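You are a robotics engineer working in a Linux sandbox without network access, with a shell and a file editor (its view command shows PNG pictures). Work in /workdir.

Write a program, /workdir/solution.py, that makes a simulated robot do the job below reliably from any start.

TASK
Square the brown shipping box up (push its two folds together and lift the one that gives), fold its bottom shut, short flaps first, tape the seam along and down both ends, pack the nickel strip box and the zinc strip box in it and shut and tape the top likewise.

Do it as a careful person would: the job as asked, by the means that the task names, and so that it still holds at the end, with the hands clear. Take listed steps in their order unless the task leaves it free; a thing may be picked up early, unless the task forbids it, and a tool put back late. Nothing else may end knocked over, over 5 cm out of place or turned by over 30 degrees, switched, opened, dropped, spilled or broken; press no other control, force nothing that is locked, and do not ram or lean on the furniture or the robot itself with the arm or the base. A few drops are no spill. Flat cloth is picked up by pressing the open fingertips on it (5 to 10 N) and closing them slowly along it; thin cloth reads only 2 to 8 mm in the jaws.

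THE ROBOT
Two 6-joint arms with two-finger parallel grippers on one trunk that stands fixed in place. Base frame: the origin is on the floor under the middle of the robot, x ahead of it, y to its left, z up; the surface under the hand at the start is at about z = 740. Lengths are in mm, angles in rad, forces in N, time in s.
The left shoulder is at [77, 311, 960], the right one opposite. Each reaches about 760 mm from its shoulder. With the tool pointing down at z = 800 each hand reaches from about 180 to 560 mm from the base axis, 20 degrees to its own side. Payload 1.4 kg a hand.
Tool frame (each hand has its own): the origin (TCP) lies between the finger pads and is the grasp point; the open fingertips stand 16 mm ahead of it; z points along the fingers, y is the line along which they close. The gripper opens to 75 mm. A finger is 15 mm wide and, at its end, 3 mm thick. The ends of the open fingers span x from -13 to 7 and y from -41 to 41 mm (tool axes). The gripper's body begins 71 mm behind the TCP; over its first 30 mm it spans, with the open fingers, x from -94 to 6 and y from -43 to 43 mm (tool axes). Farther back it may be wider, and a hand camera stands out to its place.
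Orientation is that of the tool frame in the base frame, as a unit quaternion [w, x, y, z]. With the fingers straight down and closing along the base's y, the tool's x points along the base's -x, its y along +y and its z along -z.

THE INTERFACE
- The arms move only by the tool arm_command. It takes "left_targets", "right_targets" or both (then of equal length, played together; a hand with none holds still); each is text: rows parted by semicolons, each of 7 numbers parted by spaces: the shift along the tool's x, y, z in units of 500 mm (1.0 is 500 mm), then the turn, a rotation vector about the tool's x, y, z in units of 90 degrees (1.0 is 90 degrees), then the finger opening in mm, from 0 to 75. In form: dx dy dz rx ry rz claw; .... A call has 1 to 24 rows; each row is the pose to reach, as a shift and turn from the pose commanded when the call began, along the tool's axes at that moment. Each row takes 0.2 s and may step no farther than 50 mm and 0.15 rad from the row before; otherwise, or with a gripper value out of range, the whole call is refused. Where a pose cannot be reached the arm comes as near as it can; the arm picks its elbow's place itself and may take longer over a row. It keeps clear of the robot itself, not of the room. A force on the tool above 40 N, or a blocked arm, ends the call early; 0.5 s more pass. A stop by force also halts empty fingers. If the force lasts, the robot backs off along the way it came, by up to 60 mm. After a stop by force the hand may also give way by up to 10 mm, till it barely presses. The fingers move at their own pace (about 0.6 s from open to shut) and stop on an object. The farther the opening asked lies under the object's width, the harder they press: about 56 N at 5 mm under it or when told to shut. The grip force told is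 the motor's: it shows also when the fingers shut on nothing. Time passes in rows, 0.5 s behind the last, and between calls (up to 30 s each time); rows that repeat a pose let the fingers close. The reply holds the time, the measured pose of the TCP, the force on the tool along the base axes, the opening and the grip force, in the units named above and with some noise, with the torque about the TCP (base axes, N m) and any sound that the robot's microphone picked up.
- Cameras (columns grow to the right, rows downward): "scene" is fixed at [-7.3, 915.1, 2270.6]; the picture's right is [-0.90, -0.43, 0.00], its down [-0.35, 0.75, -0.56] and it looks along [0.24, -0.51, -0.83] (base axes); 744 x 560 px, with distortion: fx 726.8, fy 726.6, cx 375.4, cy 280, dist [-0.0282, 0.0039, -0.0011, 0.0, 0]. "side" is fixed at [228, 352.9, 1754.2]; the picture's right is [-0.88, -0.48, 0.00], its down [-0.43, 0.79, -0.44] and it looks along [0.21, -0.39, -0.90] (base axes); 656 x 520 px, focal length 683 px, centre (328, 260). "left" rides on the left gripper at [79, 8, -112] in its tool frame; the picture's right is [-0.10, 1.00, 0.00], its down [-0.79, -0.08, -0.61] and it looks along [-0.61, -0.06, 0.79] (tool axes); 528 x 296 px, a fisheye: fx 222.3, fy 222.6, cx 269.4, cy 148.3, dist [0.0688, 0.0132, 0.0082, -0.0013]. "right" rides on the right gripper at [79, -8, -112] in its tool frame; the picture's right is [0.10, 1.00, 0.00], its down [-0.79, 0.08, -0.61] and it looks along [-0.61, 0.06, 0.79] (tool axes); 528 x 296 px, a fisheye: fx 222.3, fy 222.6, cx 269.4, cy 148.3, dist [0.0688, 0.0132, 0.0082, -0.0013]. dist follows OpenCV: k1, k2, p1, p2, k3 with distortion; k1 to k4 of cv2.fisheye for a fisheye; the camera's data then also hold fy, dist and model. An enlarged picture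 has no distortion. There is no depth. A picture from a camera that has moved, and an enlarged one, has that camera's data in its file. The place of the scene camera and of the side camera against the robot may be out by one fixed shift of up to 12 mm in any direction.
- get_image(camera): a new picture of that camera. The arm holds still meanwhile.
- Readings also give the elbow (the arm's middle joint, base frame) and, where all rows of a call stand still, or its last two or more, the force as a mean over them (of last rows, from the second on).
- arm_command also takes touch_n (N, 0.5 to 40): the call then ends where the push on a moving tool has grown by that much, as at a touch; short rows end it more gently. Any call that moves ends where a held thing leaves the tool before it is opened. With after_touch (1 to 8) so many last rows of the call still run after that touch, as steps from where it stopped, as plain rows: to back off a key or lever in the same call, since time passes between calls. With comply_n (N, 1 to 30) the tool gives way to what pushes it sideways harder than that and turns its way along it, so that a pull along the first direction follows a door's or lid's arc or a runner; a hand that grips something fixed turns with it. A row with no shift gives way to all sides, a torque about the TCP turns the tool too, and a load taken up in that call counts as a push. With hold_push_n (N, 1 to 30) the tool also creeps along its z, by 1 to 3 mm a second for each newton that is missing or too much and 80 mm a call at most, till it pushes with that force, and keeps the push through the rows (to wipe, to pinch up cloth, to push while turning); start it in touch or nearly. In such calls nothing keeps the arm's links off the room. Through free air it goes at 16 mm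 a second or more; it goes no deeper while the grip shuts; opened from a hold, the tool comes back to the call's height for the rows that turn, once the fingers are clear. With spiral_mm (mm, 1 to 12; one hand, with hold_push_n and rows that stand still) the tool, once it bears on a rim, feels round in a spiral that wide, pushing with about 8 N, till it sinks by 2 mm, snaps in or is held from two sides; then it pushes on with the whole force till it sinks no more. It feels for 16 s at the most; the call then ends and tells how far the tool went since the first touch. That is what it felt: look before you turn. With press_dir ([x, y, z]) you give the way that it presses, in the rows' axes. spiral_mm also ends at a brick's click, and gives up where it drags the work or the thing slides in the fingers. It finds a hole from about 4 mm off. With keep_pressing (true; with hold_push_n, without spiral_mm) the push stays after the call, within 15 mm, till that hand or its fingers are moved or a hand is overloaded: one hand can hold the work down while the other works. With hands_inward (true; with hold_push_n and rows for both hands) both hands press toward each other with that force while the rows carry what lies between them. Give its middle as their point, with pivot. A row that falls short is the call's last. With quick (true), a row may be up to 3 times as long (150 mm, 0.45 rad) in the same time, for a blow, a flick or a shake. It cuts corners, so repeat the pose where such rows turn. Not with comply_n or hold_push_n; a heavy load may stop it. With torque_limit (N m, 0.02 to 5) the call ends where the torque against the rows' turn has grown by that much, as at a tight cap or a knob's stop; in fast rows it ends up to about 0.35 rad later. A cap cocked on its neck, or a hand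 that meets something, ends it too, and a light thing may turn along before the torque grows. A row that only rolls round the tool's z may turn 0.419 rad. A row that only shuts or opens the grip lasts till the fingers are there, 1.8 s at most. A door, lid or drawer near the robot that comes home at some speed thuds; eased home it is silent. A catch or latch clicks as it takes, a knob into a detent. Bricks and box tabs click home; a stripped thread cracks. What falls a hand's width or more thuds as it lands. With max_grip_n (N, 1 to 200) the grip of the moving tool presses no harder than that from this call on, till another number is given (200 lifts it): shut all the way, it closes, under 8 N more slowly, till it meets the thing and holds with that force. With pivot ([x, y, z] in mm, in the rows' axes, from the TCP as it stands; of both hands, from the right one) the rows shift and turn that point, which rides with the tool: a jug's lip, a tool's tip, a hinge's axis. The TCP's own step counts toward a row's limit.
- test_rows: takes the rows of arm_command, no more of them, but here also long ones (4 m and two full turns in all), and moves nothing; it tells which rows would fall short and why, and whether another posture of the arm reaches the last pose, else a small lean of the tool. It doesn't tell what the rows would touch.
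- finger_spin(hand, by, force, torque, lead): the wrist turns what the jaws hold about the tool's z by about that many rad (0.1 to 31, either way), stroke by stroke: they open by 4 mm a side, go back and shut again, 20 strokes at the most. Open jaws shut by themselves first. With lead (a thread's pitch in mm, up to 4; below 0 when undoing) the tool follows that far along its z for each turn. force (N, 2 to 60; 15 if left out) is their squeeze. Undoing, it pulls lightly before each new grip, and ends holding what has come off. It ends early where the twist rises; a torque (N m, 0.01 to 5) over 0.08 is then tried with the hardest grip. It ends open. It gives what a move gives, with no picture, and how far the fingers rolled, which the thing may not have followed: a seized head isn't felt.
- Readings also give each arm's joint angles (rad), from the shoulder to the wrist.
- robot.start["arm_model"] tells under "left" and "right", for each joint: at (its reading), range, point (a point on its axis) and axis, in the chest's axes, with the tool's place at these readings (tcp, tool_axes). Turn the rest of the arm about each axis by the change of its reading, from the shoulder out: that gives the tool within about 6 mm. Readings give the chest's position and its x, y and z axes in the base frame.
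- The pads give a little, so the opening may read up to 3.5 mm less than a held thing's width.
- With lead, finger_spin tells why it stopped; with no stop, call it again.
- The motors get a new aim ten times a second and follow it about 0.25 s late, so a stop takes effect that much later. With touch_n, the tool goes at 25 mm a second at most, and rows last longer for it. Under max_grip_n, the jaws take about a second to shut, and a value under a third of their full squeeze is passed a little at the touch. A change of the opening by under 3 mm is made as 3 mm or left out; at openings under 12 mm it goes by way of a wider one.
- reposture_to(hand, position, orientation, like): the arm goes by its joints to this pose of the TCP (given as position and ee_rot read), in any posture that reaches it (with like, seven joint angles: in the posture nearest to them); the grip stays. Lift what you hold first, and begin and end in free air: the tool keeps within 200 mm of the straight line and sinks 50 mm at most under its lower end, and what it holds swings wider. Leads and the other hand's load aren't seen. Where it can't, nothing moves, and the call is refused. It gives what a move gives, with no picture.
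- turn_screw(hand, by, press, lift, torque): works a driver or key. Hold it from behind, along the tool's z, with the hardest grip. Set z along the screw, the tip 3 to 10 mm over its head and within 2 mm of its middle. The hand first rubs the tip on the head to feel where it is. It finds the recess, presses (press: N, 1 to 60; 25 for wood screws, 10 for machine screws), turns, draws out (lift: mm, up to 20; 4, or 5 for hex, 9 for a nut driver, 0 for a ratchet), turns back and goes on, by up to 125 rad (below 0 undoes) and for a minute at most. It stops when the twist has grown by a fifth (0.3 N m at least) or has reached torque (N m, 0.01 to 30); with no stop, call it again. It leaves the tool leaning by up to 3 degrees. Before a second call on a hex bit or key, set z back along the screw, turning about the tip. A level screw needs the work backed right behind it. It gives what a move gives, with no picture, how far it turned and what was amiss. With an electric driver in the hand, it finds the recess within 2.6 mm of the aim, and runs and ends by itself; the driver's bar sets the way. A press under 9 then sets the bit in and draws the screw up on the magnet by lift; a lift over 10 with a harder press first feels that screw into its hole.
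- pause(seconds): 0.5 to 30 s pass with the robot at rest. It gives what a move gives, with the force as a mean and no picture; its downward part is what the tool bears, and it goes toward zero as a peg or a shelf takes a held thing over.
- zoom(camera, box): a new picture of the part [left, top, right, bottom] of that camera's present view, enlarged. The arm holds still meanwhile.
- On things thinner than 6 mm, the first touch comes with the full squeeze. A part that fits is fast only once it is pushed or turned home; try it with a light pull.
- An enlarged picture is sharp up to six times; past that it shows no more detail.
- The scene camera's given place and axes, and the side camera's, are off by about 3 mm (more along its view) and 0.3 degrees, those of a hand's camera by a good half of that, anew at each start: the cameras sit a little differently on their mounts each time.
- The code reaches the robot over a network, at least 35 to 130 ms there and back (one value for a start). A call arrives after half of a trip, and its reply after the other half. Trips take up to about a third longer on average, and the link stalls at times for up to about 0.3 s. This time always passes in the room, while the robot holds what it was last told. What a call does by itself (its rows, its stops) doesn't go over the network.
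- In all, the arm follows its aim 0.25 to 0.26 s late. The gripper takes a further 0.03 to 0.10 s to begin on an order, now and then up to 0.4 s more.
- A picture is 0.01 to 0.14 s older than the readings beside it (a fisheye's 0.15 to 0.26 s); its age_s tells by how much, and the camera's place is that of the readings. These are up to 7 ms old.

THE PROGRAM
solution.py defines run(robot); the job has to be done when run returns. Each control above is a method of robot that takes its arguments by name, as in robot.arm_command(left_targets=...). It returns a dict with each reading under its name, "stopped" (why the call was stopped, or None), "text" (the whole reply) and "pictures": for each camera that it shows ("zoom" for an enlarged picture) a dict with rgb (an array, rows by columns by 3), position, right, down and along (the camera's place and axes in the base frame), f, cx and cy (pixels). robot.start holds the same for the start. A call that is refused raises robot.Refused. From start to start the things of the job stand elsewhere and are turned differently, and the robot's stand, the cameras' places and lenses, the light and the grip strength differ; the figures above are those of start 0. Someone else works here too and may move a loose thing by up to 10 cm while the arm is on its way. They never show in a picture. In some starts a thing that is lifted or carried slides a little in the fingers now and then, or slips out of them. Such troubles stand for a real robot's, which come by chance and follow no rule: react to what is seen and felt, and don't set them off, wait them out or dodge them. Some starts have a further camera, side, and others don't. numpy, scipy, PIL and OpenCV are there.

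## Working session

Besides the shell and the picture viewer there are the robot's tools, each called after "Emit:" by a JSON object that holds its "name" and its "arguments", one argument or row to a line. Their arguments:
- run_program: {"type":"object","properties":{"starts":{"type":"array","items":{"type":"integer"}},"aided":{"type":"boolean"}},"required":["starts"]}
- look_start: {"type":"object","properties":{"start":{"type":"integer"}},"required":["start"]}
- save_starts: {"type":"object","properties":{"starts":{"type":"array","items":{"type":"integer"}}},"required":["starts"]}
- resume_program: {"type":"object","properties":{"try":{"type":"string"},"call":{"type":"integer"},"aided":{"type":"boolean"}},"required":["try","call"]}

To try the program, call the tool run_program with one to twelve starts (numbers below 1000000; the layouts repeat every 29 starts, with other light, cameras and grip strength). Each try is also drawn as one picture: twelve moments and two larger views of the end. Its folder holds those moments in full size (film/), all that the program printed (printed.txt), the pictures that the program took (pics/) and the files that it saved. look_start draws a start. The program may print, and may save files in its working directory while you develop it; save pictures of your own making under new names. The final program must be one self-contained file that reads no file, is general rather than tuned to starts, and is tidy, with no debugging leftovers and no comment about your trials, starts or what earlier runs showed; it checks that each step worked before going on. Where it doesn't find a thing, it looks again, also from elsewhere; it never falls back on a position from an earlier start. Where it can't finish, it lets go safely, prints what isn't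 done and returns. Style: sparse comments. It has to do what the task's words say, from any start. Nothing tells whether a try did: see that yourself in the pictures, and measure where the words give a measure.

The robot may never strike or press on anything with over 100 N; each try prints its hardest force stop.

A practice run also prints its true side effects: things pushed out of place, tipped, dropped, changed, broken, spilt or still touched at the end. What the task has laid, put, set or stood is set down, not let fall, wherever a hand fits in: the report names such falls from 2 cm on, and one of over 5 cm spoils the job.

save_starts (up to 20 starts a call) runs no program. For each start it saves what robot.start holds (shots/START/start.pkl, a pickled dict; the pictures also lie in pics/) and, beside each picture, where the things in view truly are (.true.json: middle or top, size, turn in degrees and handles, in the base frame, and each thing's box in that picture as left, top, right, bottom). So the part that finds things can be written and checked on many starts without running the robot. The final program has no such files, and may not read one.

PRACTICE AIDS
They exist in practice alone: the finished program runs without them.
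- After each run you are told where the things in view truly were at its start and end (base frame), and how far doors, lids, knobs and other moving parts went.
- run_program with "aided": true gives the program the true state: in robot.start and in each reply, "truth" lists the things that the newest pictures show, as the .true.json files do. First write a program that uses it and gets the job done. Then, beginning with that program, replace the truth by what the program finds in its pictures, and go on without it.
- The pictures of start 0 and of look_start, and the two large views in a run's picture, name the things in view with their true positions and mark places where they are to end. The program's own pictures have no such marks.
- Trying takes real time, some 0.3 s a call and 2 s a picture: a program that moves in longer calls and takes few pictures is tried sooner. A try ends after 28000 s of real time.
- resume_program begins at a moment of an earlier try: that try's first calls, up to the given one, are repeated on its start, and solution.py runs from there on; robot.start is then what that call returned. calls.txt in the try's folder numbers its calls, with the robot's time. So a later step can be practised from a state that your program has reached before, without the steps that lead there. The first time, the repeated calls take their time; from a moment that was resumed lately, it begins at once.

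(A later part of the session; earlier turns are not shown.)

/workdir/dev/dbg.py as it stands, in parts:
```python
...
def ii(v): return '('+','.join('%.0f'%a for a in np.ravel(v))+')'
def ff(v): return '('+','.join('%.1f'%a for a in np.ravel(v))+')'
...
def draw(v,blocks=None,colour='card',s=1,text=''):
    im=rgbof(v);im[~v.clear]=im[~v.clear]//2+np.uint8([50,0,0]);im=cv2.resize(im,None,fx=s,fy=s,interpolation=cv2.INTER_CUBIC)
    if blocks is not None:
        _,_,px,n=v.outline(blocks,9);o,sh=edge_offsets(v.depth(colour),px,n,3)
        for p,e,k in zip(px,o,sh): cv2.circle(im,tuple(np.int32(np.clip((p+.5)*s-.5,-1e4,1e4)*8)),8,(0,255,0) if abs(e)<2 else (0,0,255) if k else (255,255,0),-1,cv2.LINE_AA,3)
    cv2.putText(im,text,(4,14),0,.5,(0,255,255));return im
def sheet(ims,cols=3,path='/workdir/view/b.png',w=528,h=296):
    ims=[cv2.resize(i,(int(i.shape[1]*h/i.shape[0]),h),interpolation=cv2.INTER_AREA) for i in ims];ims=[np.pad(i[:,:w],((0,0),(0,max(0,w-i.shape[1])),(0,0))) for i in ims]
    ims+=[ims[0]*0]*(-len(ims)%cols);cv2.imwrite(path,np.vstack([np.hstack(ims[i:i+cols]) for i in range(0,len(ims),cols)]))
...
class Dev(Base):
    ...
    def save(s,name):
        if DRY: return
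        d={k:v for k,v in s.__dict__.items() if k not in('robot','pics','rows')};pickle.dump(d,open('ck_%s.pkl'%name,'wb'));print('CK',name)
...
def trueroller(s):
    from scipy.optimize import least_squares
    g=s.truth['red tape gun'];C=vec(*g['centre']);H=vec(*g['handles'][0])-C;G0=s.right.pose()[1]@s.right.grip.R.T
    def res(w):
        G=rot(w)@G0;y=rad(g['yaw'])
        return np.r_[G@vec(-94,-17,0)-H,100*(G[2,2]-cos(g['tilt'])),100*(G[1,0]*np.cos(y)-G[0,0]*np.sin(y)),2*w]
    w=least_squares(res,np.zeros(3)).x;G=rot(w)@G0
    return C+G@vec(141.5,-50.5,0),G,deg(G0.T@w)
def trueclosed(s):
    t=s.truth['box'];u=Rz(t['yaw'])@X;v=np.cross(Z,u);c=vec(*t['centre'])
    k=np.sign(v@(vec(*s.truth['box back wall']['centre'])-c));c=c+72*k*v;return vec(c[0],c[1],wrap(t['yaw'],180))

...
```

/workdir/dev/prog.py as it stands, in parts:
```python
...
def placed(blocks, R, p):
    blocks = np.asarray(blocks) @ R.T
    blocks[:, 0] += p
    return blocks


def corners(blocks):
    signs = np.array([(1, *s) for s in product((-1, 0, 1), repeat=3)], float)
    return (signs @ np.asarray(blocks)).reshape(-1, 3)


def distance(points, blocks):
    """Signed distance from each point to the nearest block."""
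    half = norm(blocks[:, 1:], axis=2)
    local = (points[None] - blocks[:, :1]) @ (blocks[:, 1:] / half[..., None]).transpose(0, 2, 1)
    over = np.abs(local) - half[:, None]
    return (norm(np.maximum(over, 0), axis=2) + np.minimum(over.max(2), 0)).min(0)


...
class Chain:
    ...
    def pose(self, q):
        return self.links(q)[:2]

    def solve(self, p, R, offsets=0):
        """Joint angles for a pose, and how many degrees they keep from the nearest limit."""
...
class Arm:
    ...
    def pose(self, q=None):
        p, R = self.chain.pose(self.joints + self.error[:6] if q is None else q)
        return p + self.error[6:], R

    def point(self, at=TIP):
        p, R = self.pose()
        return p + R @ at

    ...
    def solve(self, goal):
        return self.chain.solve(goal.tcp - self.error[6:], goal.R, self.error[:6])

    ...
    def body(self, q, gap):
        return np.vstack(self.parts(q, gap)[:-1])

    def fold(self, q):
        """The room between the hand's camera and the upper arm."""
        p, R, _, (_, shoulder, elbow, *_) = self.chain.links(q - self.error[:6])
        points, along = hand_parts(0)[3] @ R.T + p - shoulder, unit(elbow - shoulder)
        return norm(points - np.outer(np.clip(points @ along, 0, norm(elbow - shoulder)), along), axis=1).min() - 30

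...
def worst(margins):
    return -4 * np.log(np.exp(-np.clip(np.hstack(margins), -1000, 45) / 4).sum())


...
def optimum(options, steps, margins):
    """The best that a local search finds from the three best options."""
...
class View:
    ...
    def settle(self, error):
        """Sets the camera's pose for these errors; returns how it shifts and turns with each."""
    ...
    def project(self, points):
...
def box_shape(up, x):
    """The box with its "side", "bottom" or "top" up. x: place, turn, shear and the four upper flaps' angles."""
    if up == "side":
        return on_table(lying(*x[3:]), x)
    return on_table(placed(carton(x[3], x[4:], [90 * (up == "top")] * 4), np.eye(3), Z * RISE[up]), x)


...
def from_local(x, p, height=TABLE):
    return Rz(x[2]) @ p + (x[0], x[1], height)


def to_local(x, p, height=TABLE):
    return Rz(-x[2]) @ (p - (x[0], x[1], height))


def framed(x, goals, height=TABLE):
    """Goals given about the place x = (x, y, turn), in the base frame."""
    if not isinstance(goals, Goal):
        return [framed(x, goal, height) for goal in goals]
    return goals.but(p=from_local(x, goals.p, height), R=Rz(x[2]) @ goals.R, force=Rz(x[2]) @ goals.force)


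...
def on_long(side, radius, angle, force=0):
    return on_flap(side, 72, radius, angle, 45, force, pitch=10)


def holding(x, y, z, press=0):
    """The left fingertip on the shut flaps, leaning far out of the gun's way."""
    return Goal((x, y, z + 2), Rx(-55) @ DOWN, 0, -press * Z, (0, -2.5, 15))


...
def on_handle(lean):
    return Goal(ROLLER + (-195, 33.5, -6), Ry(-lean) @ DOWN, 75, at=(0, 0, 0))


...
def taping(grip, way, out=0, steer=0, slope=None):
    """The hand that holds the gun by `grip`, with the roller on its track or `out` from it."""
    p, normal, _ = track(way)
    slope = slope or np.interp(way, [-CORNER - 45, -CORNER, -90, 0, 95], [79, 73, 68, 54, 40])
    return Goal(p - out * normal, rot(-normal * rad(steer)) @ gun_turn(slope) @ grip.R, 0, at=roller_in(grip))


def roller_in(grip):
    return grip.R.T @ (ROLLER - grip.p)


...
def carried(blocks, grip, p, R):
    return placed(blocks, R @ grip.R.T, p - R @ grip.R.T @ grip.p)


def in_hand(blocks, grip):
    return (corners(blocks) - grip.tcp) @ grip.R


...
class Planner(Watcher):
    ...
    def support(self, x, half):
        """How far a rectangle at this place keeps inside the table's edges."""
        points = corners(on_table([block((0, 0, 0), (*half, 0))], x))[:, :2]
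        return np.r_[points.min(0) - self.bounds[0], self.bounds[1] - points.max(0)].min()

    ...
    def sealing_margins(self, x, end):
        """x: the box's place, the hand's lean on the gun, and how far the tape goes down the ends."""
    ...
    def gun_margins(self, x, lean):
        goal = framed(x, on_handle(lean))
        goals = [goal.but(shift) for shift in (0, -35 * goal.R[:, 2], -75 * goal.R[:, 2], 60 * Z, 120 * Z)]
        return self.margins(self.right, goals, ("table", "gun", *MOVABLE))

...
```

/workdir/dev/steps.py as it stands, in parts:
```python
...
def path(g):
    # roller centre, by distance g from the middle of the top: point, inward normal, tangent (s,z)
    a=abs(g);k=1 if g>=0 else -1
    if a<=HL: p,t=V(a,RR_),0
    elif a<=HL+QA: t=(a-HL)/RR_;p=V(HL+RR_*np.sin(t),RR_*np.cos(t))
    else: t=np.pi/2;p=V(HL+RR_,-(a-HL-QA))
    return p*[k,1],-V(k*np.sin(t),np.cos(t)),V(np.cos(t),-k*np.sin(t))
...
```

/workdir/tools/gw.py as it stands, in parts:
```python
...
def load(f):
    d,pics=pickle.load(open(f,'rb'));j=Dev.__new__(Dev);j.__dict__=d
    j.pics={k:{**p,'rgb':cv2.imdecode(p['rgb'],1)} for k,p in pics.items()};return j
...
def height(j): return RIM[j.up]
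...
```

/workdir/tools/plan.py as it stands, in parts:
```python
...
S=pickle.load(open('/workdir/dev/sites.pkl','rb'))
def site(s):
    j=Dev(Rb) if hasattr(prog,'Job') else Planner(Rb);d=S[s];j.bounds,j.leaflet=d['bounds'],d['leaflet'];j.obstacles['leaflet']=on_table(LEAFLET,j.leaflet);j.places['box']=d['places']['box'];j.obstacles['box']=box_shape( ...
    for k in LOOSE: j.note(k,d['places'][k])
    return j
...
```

```bash
cd /workdir && cat tools/gw.py; ls runs/099_start*/w_*.pkl | wc -l; ls runs/09[0-9]_start*/w_*.pkl | cut -d/ -f2 | cut -c1-3 | uniq -c; cat tools/sub.py; du -sh runs | cut -f1; df -h . | tail -1
```

```text
import sys;sys.path.insert(0,'/workdir/dev')
from dbg import *
def load(f):
    d,pics=pickle.load(open(f,'rb'));j=Dev.__new__(Dev);j.__dict__=d
    j.pics={k:{**p,'rgb':cv2.imdecode(p['rgb'],1)} for k,p in pics.items()};return j
def views(j):
    h=View(j.eyes[j.right],j.pics['right'],[j.right]);h.play,h.mount=0*h.play,h.eye.mount;h.settle(h.eye.error)
    s=View(j.eyes['scene'],j.pics['scene'],j.both);s.play=0*s.play;return h,s
def height(j): return RIM[j.up]
def err(j,slide,drift=np.zeros(3)):
    P=trueroller(j)[0];t=to_local(trueclosed(j),P,height(j))
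    return to_local(j.places['box'],j.right.point(roller_in(slid(j.grasp,slide)))+drift,height(j))-t
if __name__=='__main__':
  ims=[]
  for run in sys.argv[1:]:
    print(run);prev=None
    for f in sorted(glob.glob('/workdir/runs/%s/w_*.pkl'%run))[::2]:
        j=load(f);h,s=views(j);arm=j.right
        if prev is None or prev[0]!=height(j): prev=height(j),j.seated
        shape=lambda x:carried(GUN_NEAR,slid(j.grasp,x),*arm.pose())
        def fit(vs,c,start,*reaches,sp=(4,2,4,.5,3,1.2)): return Fit(shape,c,sp,vs,'gun',reaches=(*reaches,4,3,2),spacing=2,start=start)
        a=fit([h],j.slide*(0,0,1,0,1,0),j.slide,6)
        s.play=np.r_[[0]*9,5,5,5,0,0,0]
        b=fit([h,s],j.slide*(0,0,1,0,1,0),j.slide,8,6)
        s.play=0*s.play
        c=Fit(lambda d:placed(b.blocks,np.eye(3),np.r_[d,0]),(0,0),(5,5),[s],'gun',reaches=(6,4,3,2),spacing=3)
        print(f[-8:-4],'raw',ii(err(j,np.zeros(6))),'a',ii(err(j,a.x)),ff(a.x[[0,2,4]]),'%.2f'%a.score,'b',ii(err(j,b.x)),ff(b.x[[0,2,4]]),'c',ii(err(j,b.x,np.r_[c.x,0])),'%d/%d'%c.counts[0],'box',ii(trueclosed(j)-j.places['box']))
        if int(f[-8:-4])%5==0: 
            im=draw(s,c.blocks,'gun',2);p=(s.project(b.blocks[-1:,0])[0]*2).astype(int);ims.append(im[max(0,p[1]-148):p[1]+148,max(0,p[0]-200):p[0]+200])
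  sheet(ims[:12],4,w=400)
293
     76 092
    226 095
     16 098
    293 099
import glob
def sub(a,b,n=1):
    fs=[f for f in glob.glob('/workdir/src/*.py') if a in open(f).read()]
    assert len(fs)==1,(a,fs)
    s=open(fs[0]).read();assert s.count(a)==n,(a,s.count(a));open(fs[0],'w').write(s.replace(a,b))
def redef(name,text):
    import re
    for f in glob.glob('/workdir/src/*.py'):
        s=open(f).read();m=re.search(r'^( *)def %s\(.*?(?=\n+\1(?:def |@)|\n\n\n\S|\n*\Z)'%name,s,re.S|re.M)
        if m:
            open(f,'w').write(s[:m.start()]+text.strip('\n')+s[m.end():]);return
    assert 0,name
6.7G
/dev/vda        252G  8.5G   73G  11% /
```

```bash
cd /workdir && cat > tools/bw.py <<'E'
import sys;sys.path.insert(0,'/workdir/dev');sys.path.insert(0,'/workdir/tools')
import os;os.environ['DRY']='1'
from gw import *
class Robot: pass
def corr(j,spread=(6,6,6,1.5,1.5,1.5)):
    arm=j.right;h=View(j.eyes[arm],j.pics['right'],j.both);h.play,h.mount=0*h.play,h.eye.mount;h.settle(h.eye.error)
    gun=carried(GUN,arm.grip,*arm.pose());hid=np.zeros(h.clear.shape,np.uint8)
    for b in gun:
        pts=corners([b]);pts=pts[(pts-h.p)@h.R[:,2]>0.1*norm(pts-h.p,axis=1)]
        if len(pts)>2: cv2.fillConvexPoly(hid,cv2.convexHull(np.int32(h.project(pts))),1)
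    h.clear&=cv2.dilate(hid,np.ones((5,5)))==0
    w=arm.point(vec(-44,0,-150));box=placed(box_shape(j.up,j.places['box']),np.eye(3),-w)
    f=Fit(lambda x:placed(box,rot(rad(x[3:])),w+x[:3]),np.zeros(6),spread,[h],'card',reaches=(16,12,8,6,4,3,3),spacing=5)
    P=arm.point(roller_in(arm.grip));Q=rot(rad(f.x[3:])).T@(P-w-f.x[:3])+w
    return f,h,P,Q
if __name__=='__main__':
  ims=[]
  for run in sys.argv[1:]:
    print(run)
    fs=sorted(glob.glob('/workdir/runs/%s/w_*.pkl'%run))
    for i,fn in enumerate(fs):
        j=load(fn);H=height(j);t=to_local(trueclosed(j),trueroller(j)[0],H)
        if abs(t[0])<105 and i%3: continue
        f,h,P,Q=corr(j);x=j.places['box']
        print(fn[-8:-4],'true',ii(t),'old',ii(to_local(x,P,H)-t),'new',ii(to_local(x,Q,H)-t),'%d/%d'%f.counts[0],ff(f.x))
        ims.append(draw(h,f.blocks,text=fn[-8:-4]))
  sheet(ims[:12],3)
E
python3 tools/bw.py 099_start62 2>&1 | head -40
```

```text
099_start62
0241 true (144,-9,38) old (8,-6,8) new (0,-0,3) 65/108 (2.3,-3.9,5.1,-0.3,-0.6,-1.3)
0244 true (118,7,-45) old (12,-2,7) new (1,2,2) 53/76 (4.0,-4.4,4.8,-0.1,-1.2,-0.9)
0256 true (116,4,-55) old (3,-6,8) new (-3,-2,2) 53/72 (2.2,-4.1,5.5,0.1,-0.5,-0.5)
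0264 true (116,4,-24) old (1,-7,8) new (-5,-2,1) 51/70 (2.0,-4.9,5.5,0.2,-0.6,-0.4)
0289 true (55,7,13) old (5,-8,4) new (-3,-0,2) 55/66 (3.2,-4.1,2.4,-0.7,-0.8,-0.6)
0313 true (-19,9,13) old (6,-9,2) new (-1,-2,2) 111/116 (2.2,-5.8,-2.5,0.3,-0.6,-0.9)
0337 true (-84,9,13) old (4,-9,-4) new (1,-3,-2) 36/36 (0.2,-1.4,-0.3,-0.9,-0.3,-0.6)
0342 true (-127,14,-16) old (6,-10,1) new (-0,-5,-1) 4/4 (1.8,-1.6,0.8,-0.3,-0.8,-0.8)
0354 true (-116,9,-30) old (11,-11,4) new (1,-1,2) 8/8 (3.1,-3.2,1.1,-0.8,-1.2,-1.4)
0362 true (-116,13,-54) old (11,-12,6) new (11,-12,6) 0/11 (0.0,0.0,0.0,0.0,0.0,0.0)
0674 true (146,-6,33) old (9,-14,18) new (0,-3,13) 70/72 (6.3,-7.7,5.7,-0.0,-1.4,-0.4)
0677 true (123,18,-44) old (13,-11,19) new (3,0,12) 41/45 (9.5,-7.4,7.1,0.0,-1.5,0.7)
0689 true (119,9,-45) old (4,-10,19) new (-6,-0,7) 47/51 (8.3,-9.3,10.5,1.0,-1.0,-0.1)
0697 true (117,9,-45) old (7,-9,20) new (-4,-0,8) 46/49 (8.9,-9.0,10.7,1.0,-1.1,-0.2)
0748 true (149,6,33) old (9,-14,18) new (0,-2,13) 73/76 (6.4,-7.1,6.6,-0.4,-1.3,-0.6)
0751 true (128,16,-45) old (14,-10,17) new (1,2,8) 45/49 (10.5,-9.5,8.9,0.4,-1.7,0.2)
0805 true (149,1,31) old (8,-11,17) new (-4,2,7) 57/61 (7.7,-10.2,9.9,-0.0,-1.4,-0.6)
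0808 true (136,14,-45) old (15,-10,18) new (-1,3,7) 47/51 (11.1,-11.2,10.4,0.7,-1.8,-0.1)
0820 true (122,12,-44) old (9,-5,18) new (-3,4,6) 51/54 (9.2,-10.7,9.7,1.3,-1.2,-0.1)
0828 true (123,14,-42) old (9,-8,20) new (-5,2,6) 52/55 (10.1,-12.3,10.1,1.4,-1.2,-0.5)
0880 true (156,4,35) old (6,6,12) new (-6,19,1) 61/65 (7.2,-10.7,10.3,0.1,-1.4,-0.8)
0883 true (134,-3,-37) old (11,6,10) new (-4,21,-2) 55/58 (9.6,-12.5,11.2,0.3,-1.9,-0.6)
0895 true (122,-1,-40) old (5,9,11) new (-7,18,-1) 52/55 (8.3,-10.8,9.7,1.0,-1.4,-0.0)
0900 true (122,-0,-41) old (6,9,14) new (-7,17,0) 51/55 (9.1,-11.0,10.0,1.3,-1.3,0.0)
0903 true (123,-1,-40) old (4,9,12) new (-9,18,-1) 51/55 (8.9,-11.4,9.4,1.3,-1.3,-0.1)
0907 true (123,-2,-40) old (4,9,13) new (-8,19,0) 51/55 (8.8,-11.6,9.7,1.3,-1.2,-0.2)
0912 true (119,2,-27) old (6,7,14) new (-6,15,-1) 49/54 (9.1,-11.2,11.2,1.6,-1.2,0.1)
0960 true (161,-3,36) old (9,-10,16) new (-4,2,5) 63/66 (6.9,-10.5,10.1,0.1,-1.5,-0.8)
0963 true (151,12,-42) old (13,-10,16) new (-4,5,3) 45/45 (10.7,-12.6,11.8,0.2,-1.8,-0.6)
0971 true (123,21,-33) old (10,-6,15) new (-3,3,5) 47/50 (8.3,-10.1,9.0,0.7,-1.5,-0.0)
```

View /workdir/view/b.png

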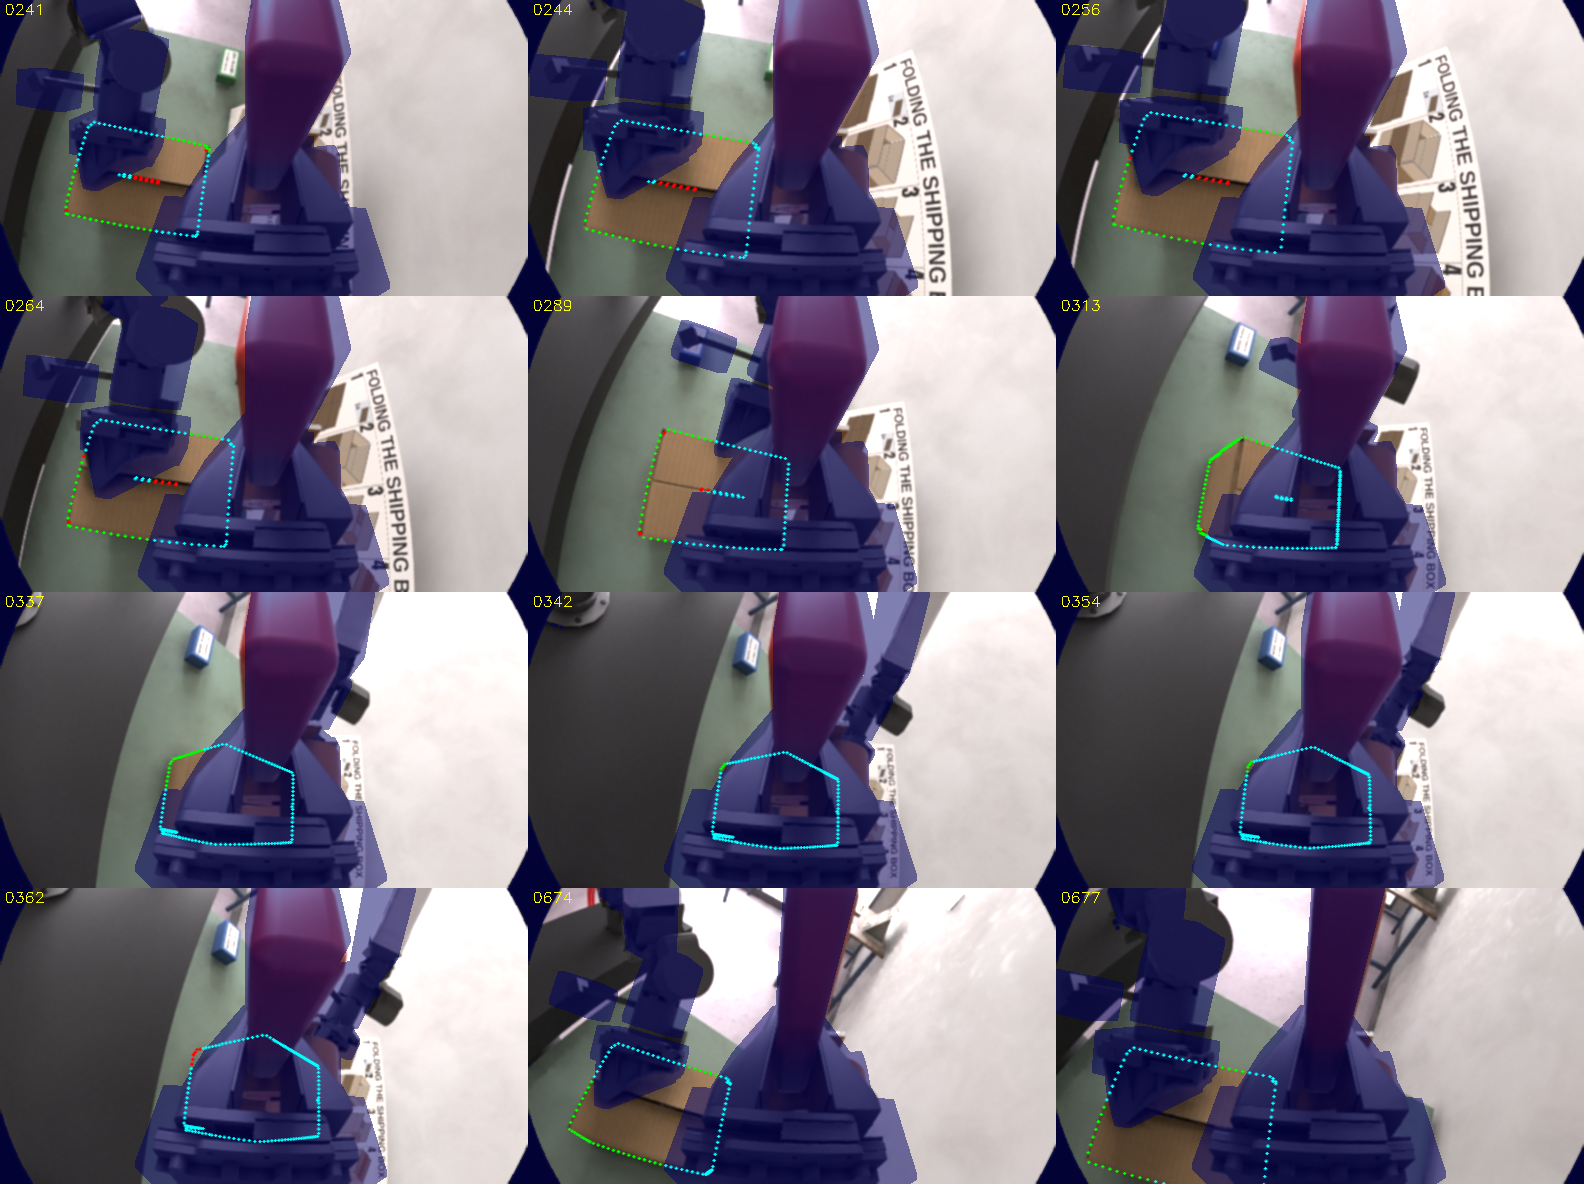

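```bash
cd /workdir && cat > tools/bs.py <<'E'
import sys;sys.path.insert(0,'/workdir/tools')
from bw import *
import __main__;__main__.Robot=Robot
A=[]
for d in sorted(glob.glob('/workdir/runs/09[59]_start*')):
    fs=sorted(glob.glob(d+'/w_*.pkl'));prev=-99;k=0;out=''
    for fn in fs:
        n=int(fn[-8:-4]);k=0 if n-prev>30 else k+1;prev=n
        if k not in(0,1) : continue
        try:
            j=load(fn);H=height(j);t=to_local(trueclosed(j),trueroller(j)[0],H);f,h,P,Q=corr(j);x=j.places['box']
        except Exception as e: continue
        o,w=to_local(x,P,H)-t,to_local(x,Q,H)-t;A.append(np.r_[k,j.up=='top',o,w,f.score])
        out+=' %s%s%s %.1f'%(j.up[0] if k==0 else '',ii(o),ii(w),f.score)
    print(d[-11:],out[:230])
A=np.array(A)
for k in(0,1):
  for u in(0,1):
    B=A[(A[:,0]==k)&(A[:,1]==u)];print(k,u,len(B),ff(np.median(B[:,2:],0)),ff(1.48*np.median(abs(B[:,2:]-np.median(B[:,2:],0)),0)))
E
python3 tools/bs.py
```

```text
095_start30 
095_start34  b(2,8,3)(-3,5,1) 0.6 (4,8,2)(-3,6,-1) 0.7 t(2,6,7)(-6,6,2) 0.9 (4,9,7)(-4,8,0) 1.0 t(3,2,8)(-4,2,2) 0.9 (5,2,5)(1,3,2) 0.7
095_start41  b(2,1,-0)(-4,-5,-1) 0.5 (2,-0,-0)(-3,-5,0) 0.7 t(4,1,3)(-3,-3,-0) 0.9 (4,-1,2)(-5,-2,-1) 0.9
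095_start48  b(-2,-1,-1)(-1,-2,-2) 0.7 (0,-1,-0)(-0,-2,-2) 0.7 b(-1,-3,2)(4,0,2) 0.6 (1,-5,2)(2,1,2) 0.6 t(4,0,15)(1,1,8) 0.9 (7,2,15)(3,5,8) 0.9 t(6,7,16)(1,7,7) 0.9 (6,8,12)(1,10,4) 0.9 t(5,3,12)(1,4,3) 0.9 (7,3,10)(2,5,1) 0.9 t(2,5,11)(-1,
095_start51  b(1,5,3)(-2,3,0) 0.6 (2,3,2)(-2,4,1) 0.7 t(-0,5,2)(-3,5,-1) 0.9 (-0,6,1)(-3,6,-3) 0.9
095_start56  b(4,5,-1)(-1,1,-2) 0.6 (3,2,-2)(-1,1,-2) 0.7 b(1,4,-1)(-1,0,-0) 0.5 (3,1,-0)(2,-1,2) 0.6 t(2,4,4)(-3,-1,0) 0.9 (3,7,5)(-2,3,1) 0.9
099_start58  b(6,4,3)(-1,-0,-0) 0.6 (6,1,2)(-1,-1,-0) 0.9 t(3,-1,2)(-3,-3,-2) 0.9 (2,0,0)(-4,-3,-4) 1.0
099_start59  b(-1,4,3)(1,1,-3) 0.6 (-1,2,2)(-1,3,-4) 0.7 t(6,-4,7)(1,-3,-5) 0.9 (-0,-3,7)(-4,-2,-3) 1.0
099_start60  b(-0,10,5)(-1,6,3) 0.6 (2,5,7)(-1,4,3) 0.9 t(-0,2,5)(-4,3,1) 0.9 (3,2,5)(-2,6,0) 0.9
099_start62  b(8,-6,8)(0,-0,3) 0.6 (12,-2,7)(1,2,2) 0.7 t(9,-14,18)(0,-3,13) 1.0 (13,-11,19)(3,0,12) 0.9 t(9,-14,18)(0,-2,13) 1.0 (14,-10,17)(1,2,8) 0.9 t(8,-11,17)(-4,2,7) 0.9 (15,-10,18)(-1,3,7) 0.9 t(6,6,12)(-6,19,1) 0.9 (11,6,10)(-4,21,-2
099_start64  b(4,5,2)(1,-1,2) 0.5 (3,2,1)(-1,0,0) 0.7 t(-0,-8,4)(-6,-9,2) 0.9 (-1,-9,3)(-9,-7,-0) 0.9
099_start65  b(4,10,5)(-2,3,3) 0.6 (5,12,5)(-4,4,3) 0.7 t(1,1,4)(-12,-4,-1) 0.9 t(4,3,2)(-0,-5,-2) 1.0 (7,4,3)(1,-3,-2) 1.0 t(2,9,2)(-0,-1,-2) 0.9 (4,10,2)(-1,1,-3) 0.8 t(0,11,5)(-1,1,0) 0.8 (0,9,3)(-4,1,-1) 0.8
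099_start66  b(-2,4,6)(-4,1,3) 0.5 (-1,4,7)(-4,4,3) 0.7 t(2,2,8)(-4,4,1) 0.9 (1,4,8)(-4,5,1) 0.9
099_start67  b(5,5,4)(0,2,1) 0.5 (7,3,4)(-0,5,1) 0.7 t(7,0,2)(1,1,-2) 0.9 (6,1,1)(-1,3,-4) 0.9
099_start68 
099_start69  b(3,6,1)(3,6,-1) 0.6 (4,4,2)(-1,7,-3) 0.7 t(1,4,4)(-2,6,-2) 0.9 (-4,-3,5)(-6,-0,-1) 1.0
099_start71  b(-2,6,3)(-3,4,3) 0.6 (-0,3,2)(-1,3,1) 0.7 t(1,1,4)(-3,1,1) 0.9 (1,-2,4)(-5,2,-0) 0.9
099_start72 
0 0 17 (1.6,4.6,2.7,-0.8,1.2,0.7,0.6) (3.8,1.4,1.9,2.1,2.6,2.7,0.0)
0 1 30 (3.3,1.7,7.2,-2.3,1.2,1.1,0.9) (3.3,3.8,5.3,3.2,5.0,3.5,0.0)
1 0 17 (2.9,2.3,2.3,-1.1,2.8,1.0,0.7) (3.2,2.4,2.4,1.1,2.8,2.2,0.0)
1 1 29 (5.2,2.3,6.5,-1.0,3.0,0.1,0.9) (3.7,6.0,5.2,3.7,4.4,2.4,0.0)
```

```bash
cd /workdir && ls runs/099_start59/film | tail -3; awk '$1>=780' runs/099_start59/dev.txt | head -5; grep -E "gun|down" runs/099_start59/log.txt | sed -n '2,12p'; python3 - <<'E'
from PIL import Image
im=Image.open('/workdir/runs/099_start59/film.png');print(im.size);im.crop((0,400,1280,1000)).save('/workdir/view/a.png')
E
```

```text
09_1425s.png
10_1457s.png
11_1556s.png
63 down (-3.9,2.6,2.5) (0.5,-0.4,0.0)
81 down (-4.5,-1.0,3.8) (0.4,1.0,0.0)
113 down (-8.3,2.4,4.8) (0.3,0.2,0.0)
262 gun (372.9,-349.1,7.1) 0.92 87
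265 gun (376.0,-349.0,7.8) 0.83 68
266 at gun (-9.1,2.5,5.0)
272 down (-2.7,-0.2,8.8) (-0.3,0.1,0.0)
278 gun (484.5,-374.8,4.5) 0.44 50
278 gun (484.6,-373.1,3.0) 0.93 99
281 gun (487.6,-376.2,2.4) 0.91 114
282 at gun (0.5,-0.8,-0.2)
(1280, 1000)
```

View /workdir/view/a.png

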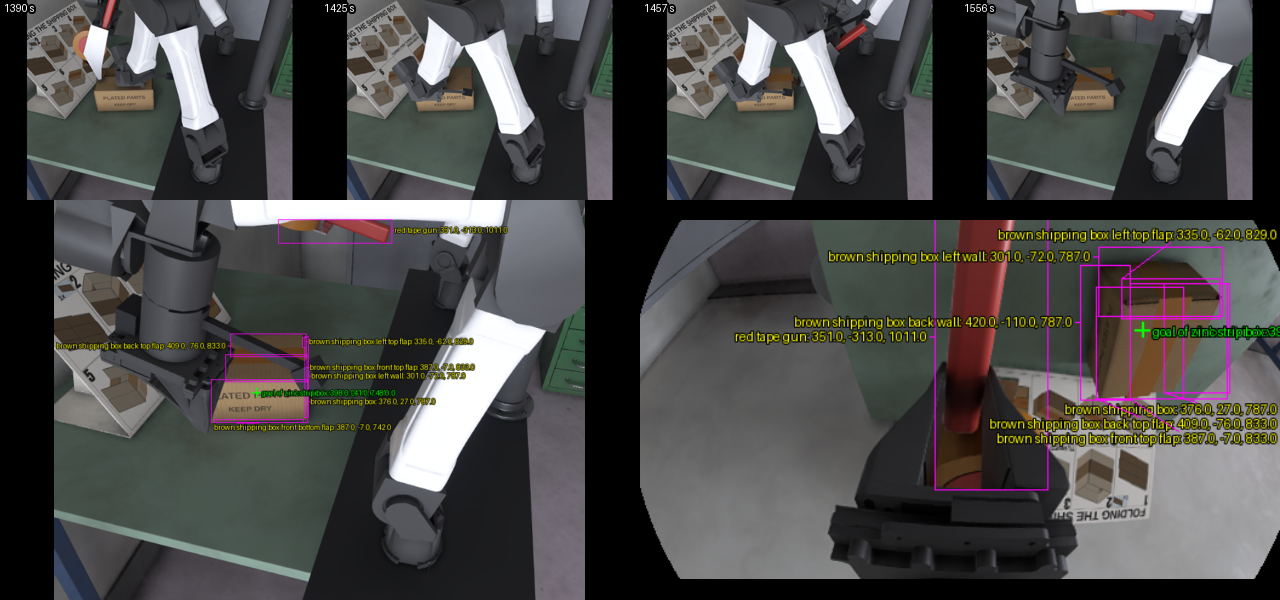

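```bash
cd /workdir && grep -E " gun \(| at gun| down" runs/099_start66/log.txt | sed -n '1,22p' | cut -c1-60 | tr '\n' '|'; python3 - <<'E'
import sys;sys.path.insert(0,'/workdir/dev')
import os;os.environ['DRY']='1'
from dbg import *
class Robot: pass
for s in (66,59):
    d=pickle.load(open('runs/099_start%d/ck_fail.pkl'%s,'rb'));j=Dev.__new__(Dev);j.__dict__=d;print(j.gun_home,j.slide,j.seated,j.seen,j.truth['red tape gun'],j.bounds)
    for lean in (-6,0,6): print(lean,j.gun_margins(j.gun_home,lean))
E
```

```text
42 gun (337.9,-387.4,5.5) 0.96 445|73 down (-4.9,2.7,2.4) (-0.0,-0.2,0.0)|89 down (-5.4,2.7,3.2) (-0.2,-1.4,0.0)|243 gun (336.7,-388.0,5.3) 0.84 77|246 gun (338.9,-388.0,6.0) 0.85 66|247 at gun (-9.1,3.9,5.2)|253 down (-2.4,0.5,10.4) (-0.4,0.0,0.0)|259 gun (493.4,-377.0,8.9) 0.36 41|259 gun (491.9,-370.4,-0.6) 0.86 103|262 gun (491.1,-373.2,-1.4) 0.86 116|263 at gun (-2.3,-0.7,-1.3)|403 down (5.4,-2.0,4.6) (0.6,-0.0,0.0)|483 down (-1.1,3.4,10.9) (0.6,-0.1,0.0)|514 down (-1.0,3.0,10.6) (0.4,-0.2,0.0)|631 gun (496.6,-378.3,-2.0) 0.63 109|634 gun (499.0,-375.6,-2.3) 0.67 116|635 at gun (-2.5,-1.8,-0.5)|766 down (3.5,-2.2,5.2) (0.4,0.2,0.0)|779 gun (503.2,-374.0,-1.2) 0.88 149|782 gun (503.4,-375.8,-2.3) 0.95 104|783 at gun (-5.9,3.2,8.9)|789 down (1.2,-1.1,9.9) (0.8,0.1,0.0)|[ 338.93 -387.98    6.03] [  0.79   0.72 -11.32  -0.03  -4.96  -0.48] [  0.79   0.72 -11.32  -0.03  -4.96  -0.48] (np.float64(0.8939393939393939), array([  0.79,   0.72, -11.32,  -0.03,  -4.96,  -0.48])) {'name': 'red tape gun', 'centre': [357.0, -368.0, 769.0], 'size': [307.0, 125.0, 58.0], 'yaw': 5.0, 'tilt': 0, 'foot_top_z': [740.0, 798.0], 'handles': [[265.0, -393.0, 769.0]]} [[ 125 -505]
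 [ 790  350]]
-6 [100.28  99.62  81.3   88.95  61.8   24.7   28.34  51.14  35.07  88.42]
0 [89.28 93.59 92.71 98.02 71.48 13.76 13.76 33.01 20.36 76.25]
6 [78.53 81.77 88.33 88.1  81.02 -0.04  0.27 18.59  5.6  64.12]
[ 375.95 -348.98    7.8 ] [ 0.03  0.45 -0.36 -0.01 -4.97  0.18] [ 0.03  0.45 -0.36 -0.01 -4.97  0.18] (np.float64(0.9365079365079365), array([ 0.03,  0.45, -0.36, -0.01, -4.97,  0.18])) {'name': 'red tape gun', 'centre': [501.0, -380.0, 769.0], 'size': [307.0, 125.0, 58.0], 'yaw': 0.0, 'tilt': 0, 'foot_top_z': [740.0, 798.0], 'handles': [[407.0, -398.0, 769.0]]} [[ 130 -555]
 [ 795  310]]
-6 [111.14  96.2   78.63  86.22  60.14  62.09  60.57  61.61  53.97  53.84]
0 [ 98.81 102.83  92.03  98.88  71.52  51.19  51.19  54.24  53.34  54.24]
6 [86.7  89.4  95.28 95.66 82.91 37.44 37.67 38.41 41.57 52.6 ]
```

```bash
cd /workdir && cat tools/plan.py; time python3 tools/plan.py 1 4 5 8 19 2>&1 | cut -c1-220
```

```text
import sys;sys.path.insert(0,'/workdir/dev')
from dbg import *
class Rb: start=pickle.load(open('/workdir/shots/0/start.pkl','rb'))
S=pickle.load(open('/workdir/dev/sites.pkl','rb'))
def site(s):
    j=Dev(Rb) if hasattr(prog,'Job') else Planner(Rb);d=S[s];j.bounds,j.leaflet=d['bounds'],d['leaflet'];j.obstacles['leaflet']=on_table(LEAFLET,j.leaflet);j.places['box']=d['places']['box'];j.obstacles['box']=box_shape('side',j.places['box'])
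    for k in LOOSE: j.note(k,d['places'][k])
    return j
def low(m):
    v=[np.min(a) for a in m];k=int(np.argmin(v));return '%.0f#%d.%d'%(v[k],k,np.argmin(m[k]))
if __name__=='__main__':
  for s in map(int,sys.argv[1:]):
    j=site(s);t=time.time();j.plan_sites();T=j.sites;A=j.work_area()
    print(s,ii(T['flat']),ii(T['bottom flaps'][:2]),low(j.squaring_margins(np.r_[T['flat'],T['bottom flaps'][:2]])),'|',ii(T['top flaps']),low(j.short_flap_margins(T['top flaps'],'top')),*['| '+ii(T[e])+' '+low(j.sealing_margins(T[e],e)) for e in RIM],'|',ii([distance(corners(j.obstacles[k]),A).min() for k in STRIPS]),'%.0fs'%(time.time()-t))
1 (388,93,4) (317,-25) 19#7.5 | (365,80,90) 54#2.0 | (391,-149,1,31,41) 25#6.0 | (396,39,20,12,36) 7#3.0 | (-31,-60) 18s
4 (393,40,2) (307,-44) 27#7.5 | (365,80,90) 54#2.0 | (396,-155,-0,32,42) 25#6.0 | (400,36,19,13,36) 8#3.0 | (-8,-55) 17s
5 (394,-65,-2) (332,-68) 30#7.5 | (365,-80,90) 54#3.0 | (404,-175,-3,32,42) 25#6.0 | (404,-52,15,14,36) 6#3.8 | (-23,-37) 18s
8 (393,57,4) (309,-36) 25#7.5 | (365,80,90) 54#2.0 | (396,-152,0,32,42) 24#6.0 | (396,-89,19,44,35) 7#3.14 | (-27,-29) 18s
19 (371,17,0) (337,-58) 14#0.0 | (365,80,90) 48#0.0 | (383,-152,-1,27,39) 16#3.8 | (381,72,23,15,34) 0#3.8 | (21,-60) 18s
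real	1m30.141s
user	1m30.031s
sys	0m0.076s
```

```bash
cd /workdir && cat > /tmp/p2.py <<'E'
import sys;sys.path.insert(0,'/workdir/tools')
from plan import *
print({s:ii(S[s]['leaflet']) for s in sorted(S)})
for s,x in [(4,(400,36,19,13,36)),(19,(381,72,23,15,34)),(5,(404,-52,15,14,36))]:
    j=site(s);x=vec(*x);grip=on_handle(x[3]);last=CORNER+x[4];arm=j.right;arm.held=in_hand(GUN,grip)
    print(s,[ii(m) for m in j.sealing_margins(x,'top')])
    for name,g in [('far',taping(grip,-last,8)),('far steer+6',taping(grip,-last,8,6)),('far steer-6',taping(grip,-last,8,-6)),('farc',taping(grip,-CORNER)),('near',taping(grip,CORNER+10,8)),('last',taping(grip,last)),('last+6',taping(grip,last,0,6)),('last-6',taping(grip,last,0,-6))]:
        g=framed(x,g,RIM['top']);q,sl=arm.solve(g);b=arm.body(q,22)
        print('  ',name,ii(deg(q)),'slack %.0f'%sl,'fold %.0f'%arm.fold(q),{k:int(distance(b,np.array(j.obstacles[k])).min()) for k in('shelf','leaflet')})
E
python3 /tmp/p2.py
```

```text
{0: '(690,-105,-8)', 1: '(555,-80,-2)', 2: '(650,-85,0)', 3: '(637,-82,0)', 4: '(565,-120,0)', 5: '(577,-163,5)', 6: '(695,-55,-4)', 7: '(680,-50,-8)', 8: '(568,-35,0)', 9: '(615,-50,0)', 10: '(680,-85,0)', 11: '(655,-170,8)', 12: '(618,-35,0)', 13: '(680,-80,4)', 14: '(615,-85,10)', 15: '(588,-132,-15)', 16: '(647,-172,-2)', 17: '(620,-100,10)', 18: '(580,-45,-4)', 19: '(530,-115,8)', 20: '(660,-225,-2)', 21: '(655,-110,2)', 22: '(675,-25,10)', 23: '(620,-5,-1)', 24: '(720,-185,0)', 25: '(663,-150,-5)', 26: '(615,-130,0)', 27: '(605,-63,1)', 28: '(651,-210,-2)'}
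4 ['(155)', '(12)', '(36)', '(8,22,22,9,13,27,9,12,11,40,74,11,52,57,10,12)', '(75,84,42,72)', '(80,85,71,68)', '(58,85,-31,-23)']
   far (23,66,41,44,15,107) slack 4 fold 225 {'shelf': 174, 'leaflet': 11}
   far steer+6 (21,64,52,28,8,115) slack 3 fold 219 {'shelf': 181, 'leaflet': 7}
   far steer-6 (25,70,30,55,21,104) slack 0 fold 230 {'shelf': 165, 'leaflet': 14}
   farc (23,54,57,36,15,107) slack 11 fold 216 {'shelf': 195, 'leaflet': 39}
   near (32,-1,171,-59,24,110) slack 4 fold 78 {'shelf': 11, 'leaflet': 262}
   last (31,14,170,-72,24,110) slack 5 fold 73 {'shelf': 8, 'leaflet': 247}
   last+6 (36,2,167,-50,30,102) slack 8 fold 99 {'shelf': 5, 'leaflet': 248}
   last-6 (27,33,171,-88,18,118) slack -18 fold 53 {'shelf': -10, 'leaflet': 271}
19 ['(114)', '(6)', '(38)', '(0,19,20,13,12,24,9,16,-0,5,32,4,42,43,4,1)', '(57,66,27,43)', '(67,66,55,43)', '(52,78,-32,-19)']
   far (28,71,31,49,17,108) slack 0 fold 231 {'shelf': 159, 'leaflet': 0}
   far steer+6 (26,66,44,33,11,114) slack 4 fold 226 {'shelf': 170, 'leaflet': -7}
   far steer-6 (30,72,24,57,23,105) slack -4 fold 232 {'shelf': 153, 'leaflet': 3}
   farc (28,57,51,38,17,108) slack 10 fold 224 {'shelf': 185, 'leaflet': 4}
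   near (38,-1,169,-57,28,111) slack 6 fold 94 {'shelf': 4, 'leaflet': 225}
   last (38,12,168,-69,28,110) slack 7 fold 88 {'shelf': 2, 'leaflet': 209}
   last+6 (42,2,165,-49,34,104) slack 10 fold 115 {'shelf': -1, 'leaflet': 211}
   last-6 (33,28,170,-88,22,118) slack -10 fold 65 {'shelf': -5, 'leaflet': 216}
5 ['(97)', '(12)', '(37)', '(13,23,23,16,22,15,11,10,6,35,71,11,50,52,8,6)', '(101,97,48,86)', '(92,111,82,78)', '(48,88,-18,-26)']
   far (13,63,45,67,14,83) slack 6 fold 188 {'shelf': 190, 'leaflet': 5}
   far steer+6 (11,72,32,83,8,71) slack 1 fold 174 {'shelf': 180, 'leaflet': 3}
   far steer-6 (16,60,48,62,20,88) slack 8 fold 201 {'shelf': 192, 'leaflet': 8}
   farc (13,51,59,60,14,83) slack 12 fold 181 {'shelf': 207, 'leaflet': 34}
   near (9,-20,167,5,10,68) slack 8 fold 29 {'shelf': 10, 'leaflet': 268}
   last (9,-8,169,-11,10,69) slack 6 fold 25 {'shelf': 7, 'leaflet': 252}
   last+6 (15,-15,170,-12,19,76) slack 5 fold 48 {'shelf': 4, 'leaflet': 253}
   last-6 (4,6,160,20,3,34) slack 1 fold 3 {'shelf': 3, 'leaflet': 251}
```

```bash
cd /workdir && cat > /tmp/p3.py <<'E'
import sys;sys.path.insert(0,'/workdir/tools')
from plan import *
def margins(self,x,end='top',hx=-70):
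    grip,last=on_handle(x[3]),CORNER+42
    out=np.r_[from_local(x,x[4]*X)[:2],x[2]]
    far=framed(x,[taping(grip,-last,8),taping(grip,-CORNER,15)],RIM[end])
    near=framed(out,[taping(grip,-95,13),taping(grip,CORNER+10,8),*(taping(grip,way,0,steer) for way in (90,last) for steer in(-2,2))],RIM[end])
    m=[self.support(x,(102,72))+35,45-abs(x[3]-20)*1.3,45-abs(x[4])/4,self.margins(self.right,far+near,("table","gun",*MOVABLE),in_hand(GUN,grip)),
       self.margins(self.left,framed(x,[holding(hx,-9,50),holding(hx,-9,0)],RIM[end])+[framed(out,holding(0,50,0),RIM[end])],MOVABLE)]
    for arm in self.both: m.append(self.margins(arm,framed(x,[on_long(arm.side,95,-35),on_long(arm.side,50,90)],RIM[end]),MOVABLE))
    return m
for s in map(int,sys.argv[1:]):
    j=site(s);far=min(j.leaflet[0]-175,415)
    options=[(far,y,t,25-t/2,50) for y,t in((-180,0),(-140,0),(-120,10),(-90,15),(-60,20),(0,20),(60,23))]
    x=optimum(options,(-15,20,6,6,15),lambda x:margins(j,x));x=optimum([x],(-15,20,6,6,15),lambda x:margins(j,x))
    print(s,ii(x),*[ii(m) for m in margins(j,x)[3:5]],'%.0f'%worst(margins(j,x)))
E
python3 /tmp/p3.py 1 4 5 19 7 > /tmp/o1 & python3 /tmp/p3.py 8 15 18 9 0; wait; cat /tmp/o1
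```

```text
8 (384,-146,10,34,72) (38,41,30,37,43,40,30,25,22,40,24,30,78,61,20,23) (95,95,94,36,22,74) 14
15 (394,-146,10,36,63) (33,37,29,38,45,42,31,26,31,50,40,31,79,62,21,23) (95,95,95,43,31,90) 16
18 (388,-143,11,36,67) (35,38,29,38,45,41,31,26,24,43,30,31,79,62,21,23) (94,94,98,38,25,90) 15
9 (415,-177,2,29,70) (34,41,24,33,39,34,29,25,38,57,41,41,85,70,26,27) (90,95,33,74,69,70) 18
0 (417,-176,2,29,69) (33,40,24,33,39,34,29,25,94,113,99,42,85,70,26,28) (90,94,33,76,71,90) 18
1 (376,-135,9,27,71) (47,48,39,30,35,31,26,21,16,34,18,26,71,54,16,19) (97,97,95,31,16,70) 10
4 (383,-144,10,33,72) (39,42,31,36,42,39,30,25,21,39,22,30,77,60,20,22) (95,95,95,35,21,72) 14
5 (387,-164,7,36,76) (39,41,30,37,45,42,30,25,29,47,26,31,79,62,21,23) (97,97,75,40,29,57) 16
19 (363,-141,5,20,74) (36,35,34,22,26,22,18,15,8,27,9,18,61,42,11,11) (102,102,92,27,11,27) 3
7 (417,-176,2,29,69) (33,40,24,33,39,34,29,25,78,96,82,42,85,70,26,28) (90,94,33,76,71,90) 18
```

```bash
cd /workdir && cat > /tmp/p4.py <<'E'
import sys;sys.path.insert(0,'/workdir/tools')
from bw import *
import __main__;__main__.Robot=Robot
for d in sorted(glob.glob('/workdir/runs/099_start*')):
    fs=sorted(glob.glob(d+'/w_*.pkl'));prev=-99
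    for fn in fs:
        n=int(fn[-8:-4]);k=0 if n-prev>30 else k+1;prev=n
        if k: continue
        j=load(fn);print(d[-2:],n,j.up[0],'lean %.0f'%j.sites[j.up][3],'seated',None if j.seated is None else ff(j.seated),'slide',ff(j.slide),'%.2f'%j.seen[0])
E
python3 /tmp/p4.py
```

```text
58 190 b lean 31 seated (0.6,1.1,-1.6,-0.4,-0.7,-0.2) slide (1.4,0.4,-1.7,-0.3,-0.2,-0.7) 0.94
58 545 t lean 20 seated (-1.1,1.6,-3.9,-0.1,0.9,0.3) slide (2.3,1.3,-5.7,-0.1,1.1,0.1) 1.00
59 290 b lean 32 seated (-6.1,-2.9,2.2,-0.2,0.3,-0.7) slide (-5.1,-2.8,2.6,-0.2,-0.2,-0.6) 0.90
59 659 t lean 16 seated (-0.6,-0.7,2.1,-0.0,2.0,0.6) slide (0.7,-1.4,2.3,-0.2,2.7,-0.2) 1.00
60 240 b lean 30 seated (2.4,-2.2,0.9,-0.4,-0.3,0.3) slide (3.2,-2.9,1.0,-0.1,-0.1,-0.4) 0.83
60 603 t lean 21 seated (2.3,-1.6,-0.6,-0.0,1.3,0.1) slide (2.9,-1.9,-1.6,-0.2,0.4,-0.2) 0.99
62 241 b lean 31 seated (3.1,-0.4,0.6,-0.8,0.2,-0.6) slide (3.1,-0.4,0.6,-0.8,0.2,-0.6) 0.71
62 674 t lean 14 seated None slide (0.0,0.0,0.0,0.0,0.0,0.0) 0.63
62 748 t lean 14 seated None slide (0.0,0.0,0.0,0.0,0.0,0.0) 0.73
62 805 t lean 14 seated (0.0,0.5,-0.3,-0.0,-1.5,-0.6) slide (0.0,0.5,-0.3,-0.0,-1.5,-0.6) 0.98
62 880 t lean 14 seated (0.4,1.3,2.2,-0.0,-5.1,0.1) slide (0.0,0.4,-1.5,-0.0,-1.0,-0.7) 0.82
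62 960 t lean 14 seated None slide (0.0,0.0,0.0,0.0,0.0,0.0) 0.71
64 206 b lean 32 seated (1.7,-1.4,-2.3,-0.1,0.8,-0.4) slide (2.7,-1.8,-2.1,-0.2,0.5,-0.6) 0.93
64 580 t lean 21 seated (3.1,-0.8,-3.7,-0.1,1.4,0.4) slide (1.9,-1.6,-3.0,-0.4,4.9,-0.7) 1.00
65 210 b lean 31 seated (3.4,0.4,-2.0,-0.3,-0.9,-0.3) slide (4.6,-0.3,-1.6,-0.2,-1.0,-0.7) 0.87
65 574 t lean 20 seated (1.8,0.6,-3.2,-0.0,0.0,0.4) slide (5.2,0.1,-2.6,-0.3,7.0,-0.9) 0.96
65 621 t lean 20 seated (0.3,0.9,-4.4,-0.1,0.7,0.8) slide (1.7,0.4,-5.4,-0.1,0.6,0.3) 0.99
65 678 t lean 20 seated (1.5,0.9,-3.1,-0.2,-0.0,0.5) slide (4.0,0.8,-4.2,-0.1,0.0,0.3) 1.00
65 753 t lean 20 seated (3.0,1.2,-2.3,-0.2,-0.3,0.2) slide (6.0,1.0,-3.3,-0.1,0.1,-0.0) 1.00
66 271 b lean 32 seated (2.6,-1.1,1.0,-0.4,-0.2,-0.6) slide (4.3,-0.7,0.7,-0.2,-0.0,-0.4) 0.90
66 643 t lean 18 seated (1.8,0.7,1.1,-0.0,0.2,0.7) slide (2.8,0.4,-0.5,-0.0,-0.4,0.3) 1.00
67 240 b lean 31 seated (0.7,-1.6,-0.5,-0.2,-0.1,-0.3) slide (1.4,-2.8,-1.0,-0.1,-0.2,-1.0) 0.92
67 616 t lean 21 seated (1.8,-0.7,-2.5,-0.2,1.6,0.2) slide (1.9,-1.7,-3.4,-0.2,1.3,-0.2) 1.00
69 224 b lean 31 seated (-0.7,-1.9,2.7,-0.2,0.5,-0.4) slide (-2.5,-3.7,3.4,-0.2,0.3,-1.1) 0.86
69 591 t lean 19 seated (1.2,-1.2,1.6,-0.0,0.5,0.6) slide (3.4,-2.2,-0.3,-0.2,0.9,-0.1) 1.00
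71 222 b lean 30 seated (1.0,-1.7,-0.3,-0.1,0.2,-0.6) slide (1.7,-2.5,0.9,-0.3,-0.4,-0.8) 0.94
71 582 t lean 22 seated (3.2,-0.8,-2.0,-0.2,1.7,0.1) slide (3.4,-1.7,-1.6,-0.2,0.5,-0.4) 1.00
```

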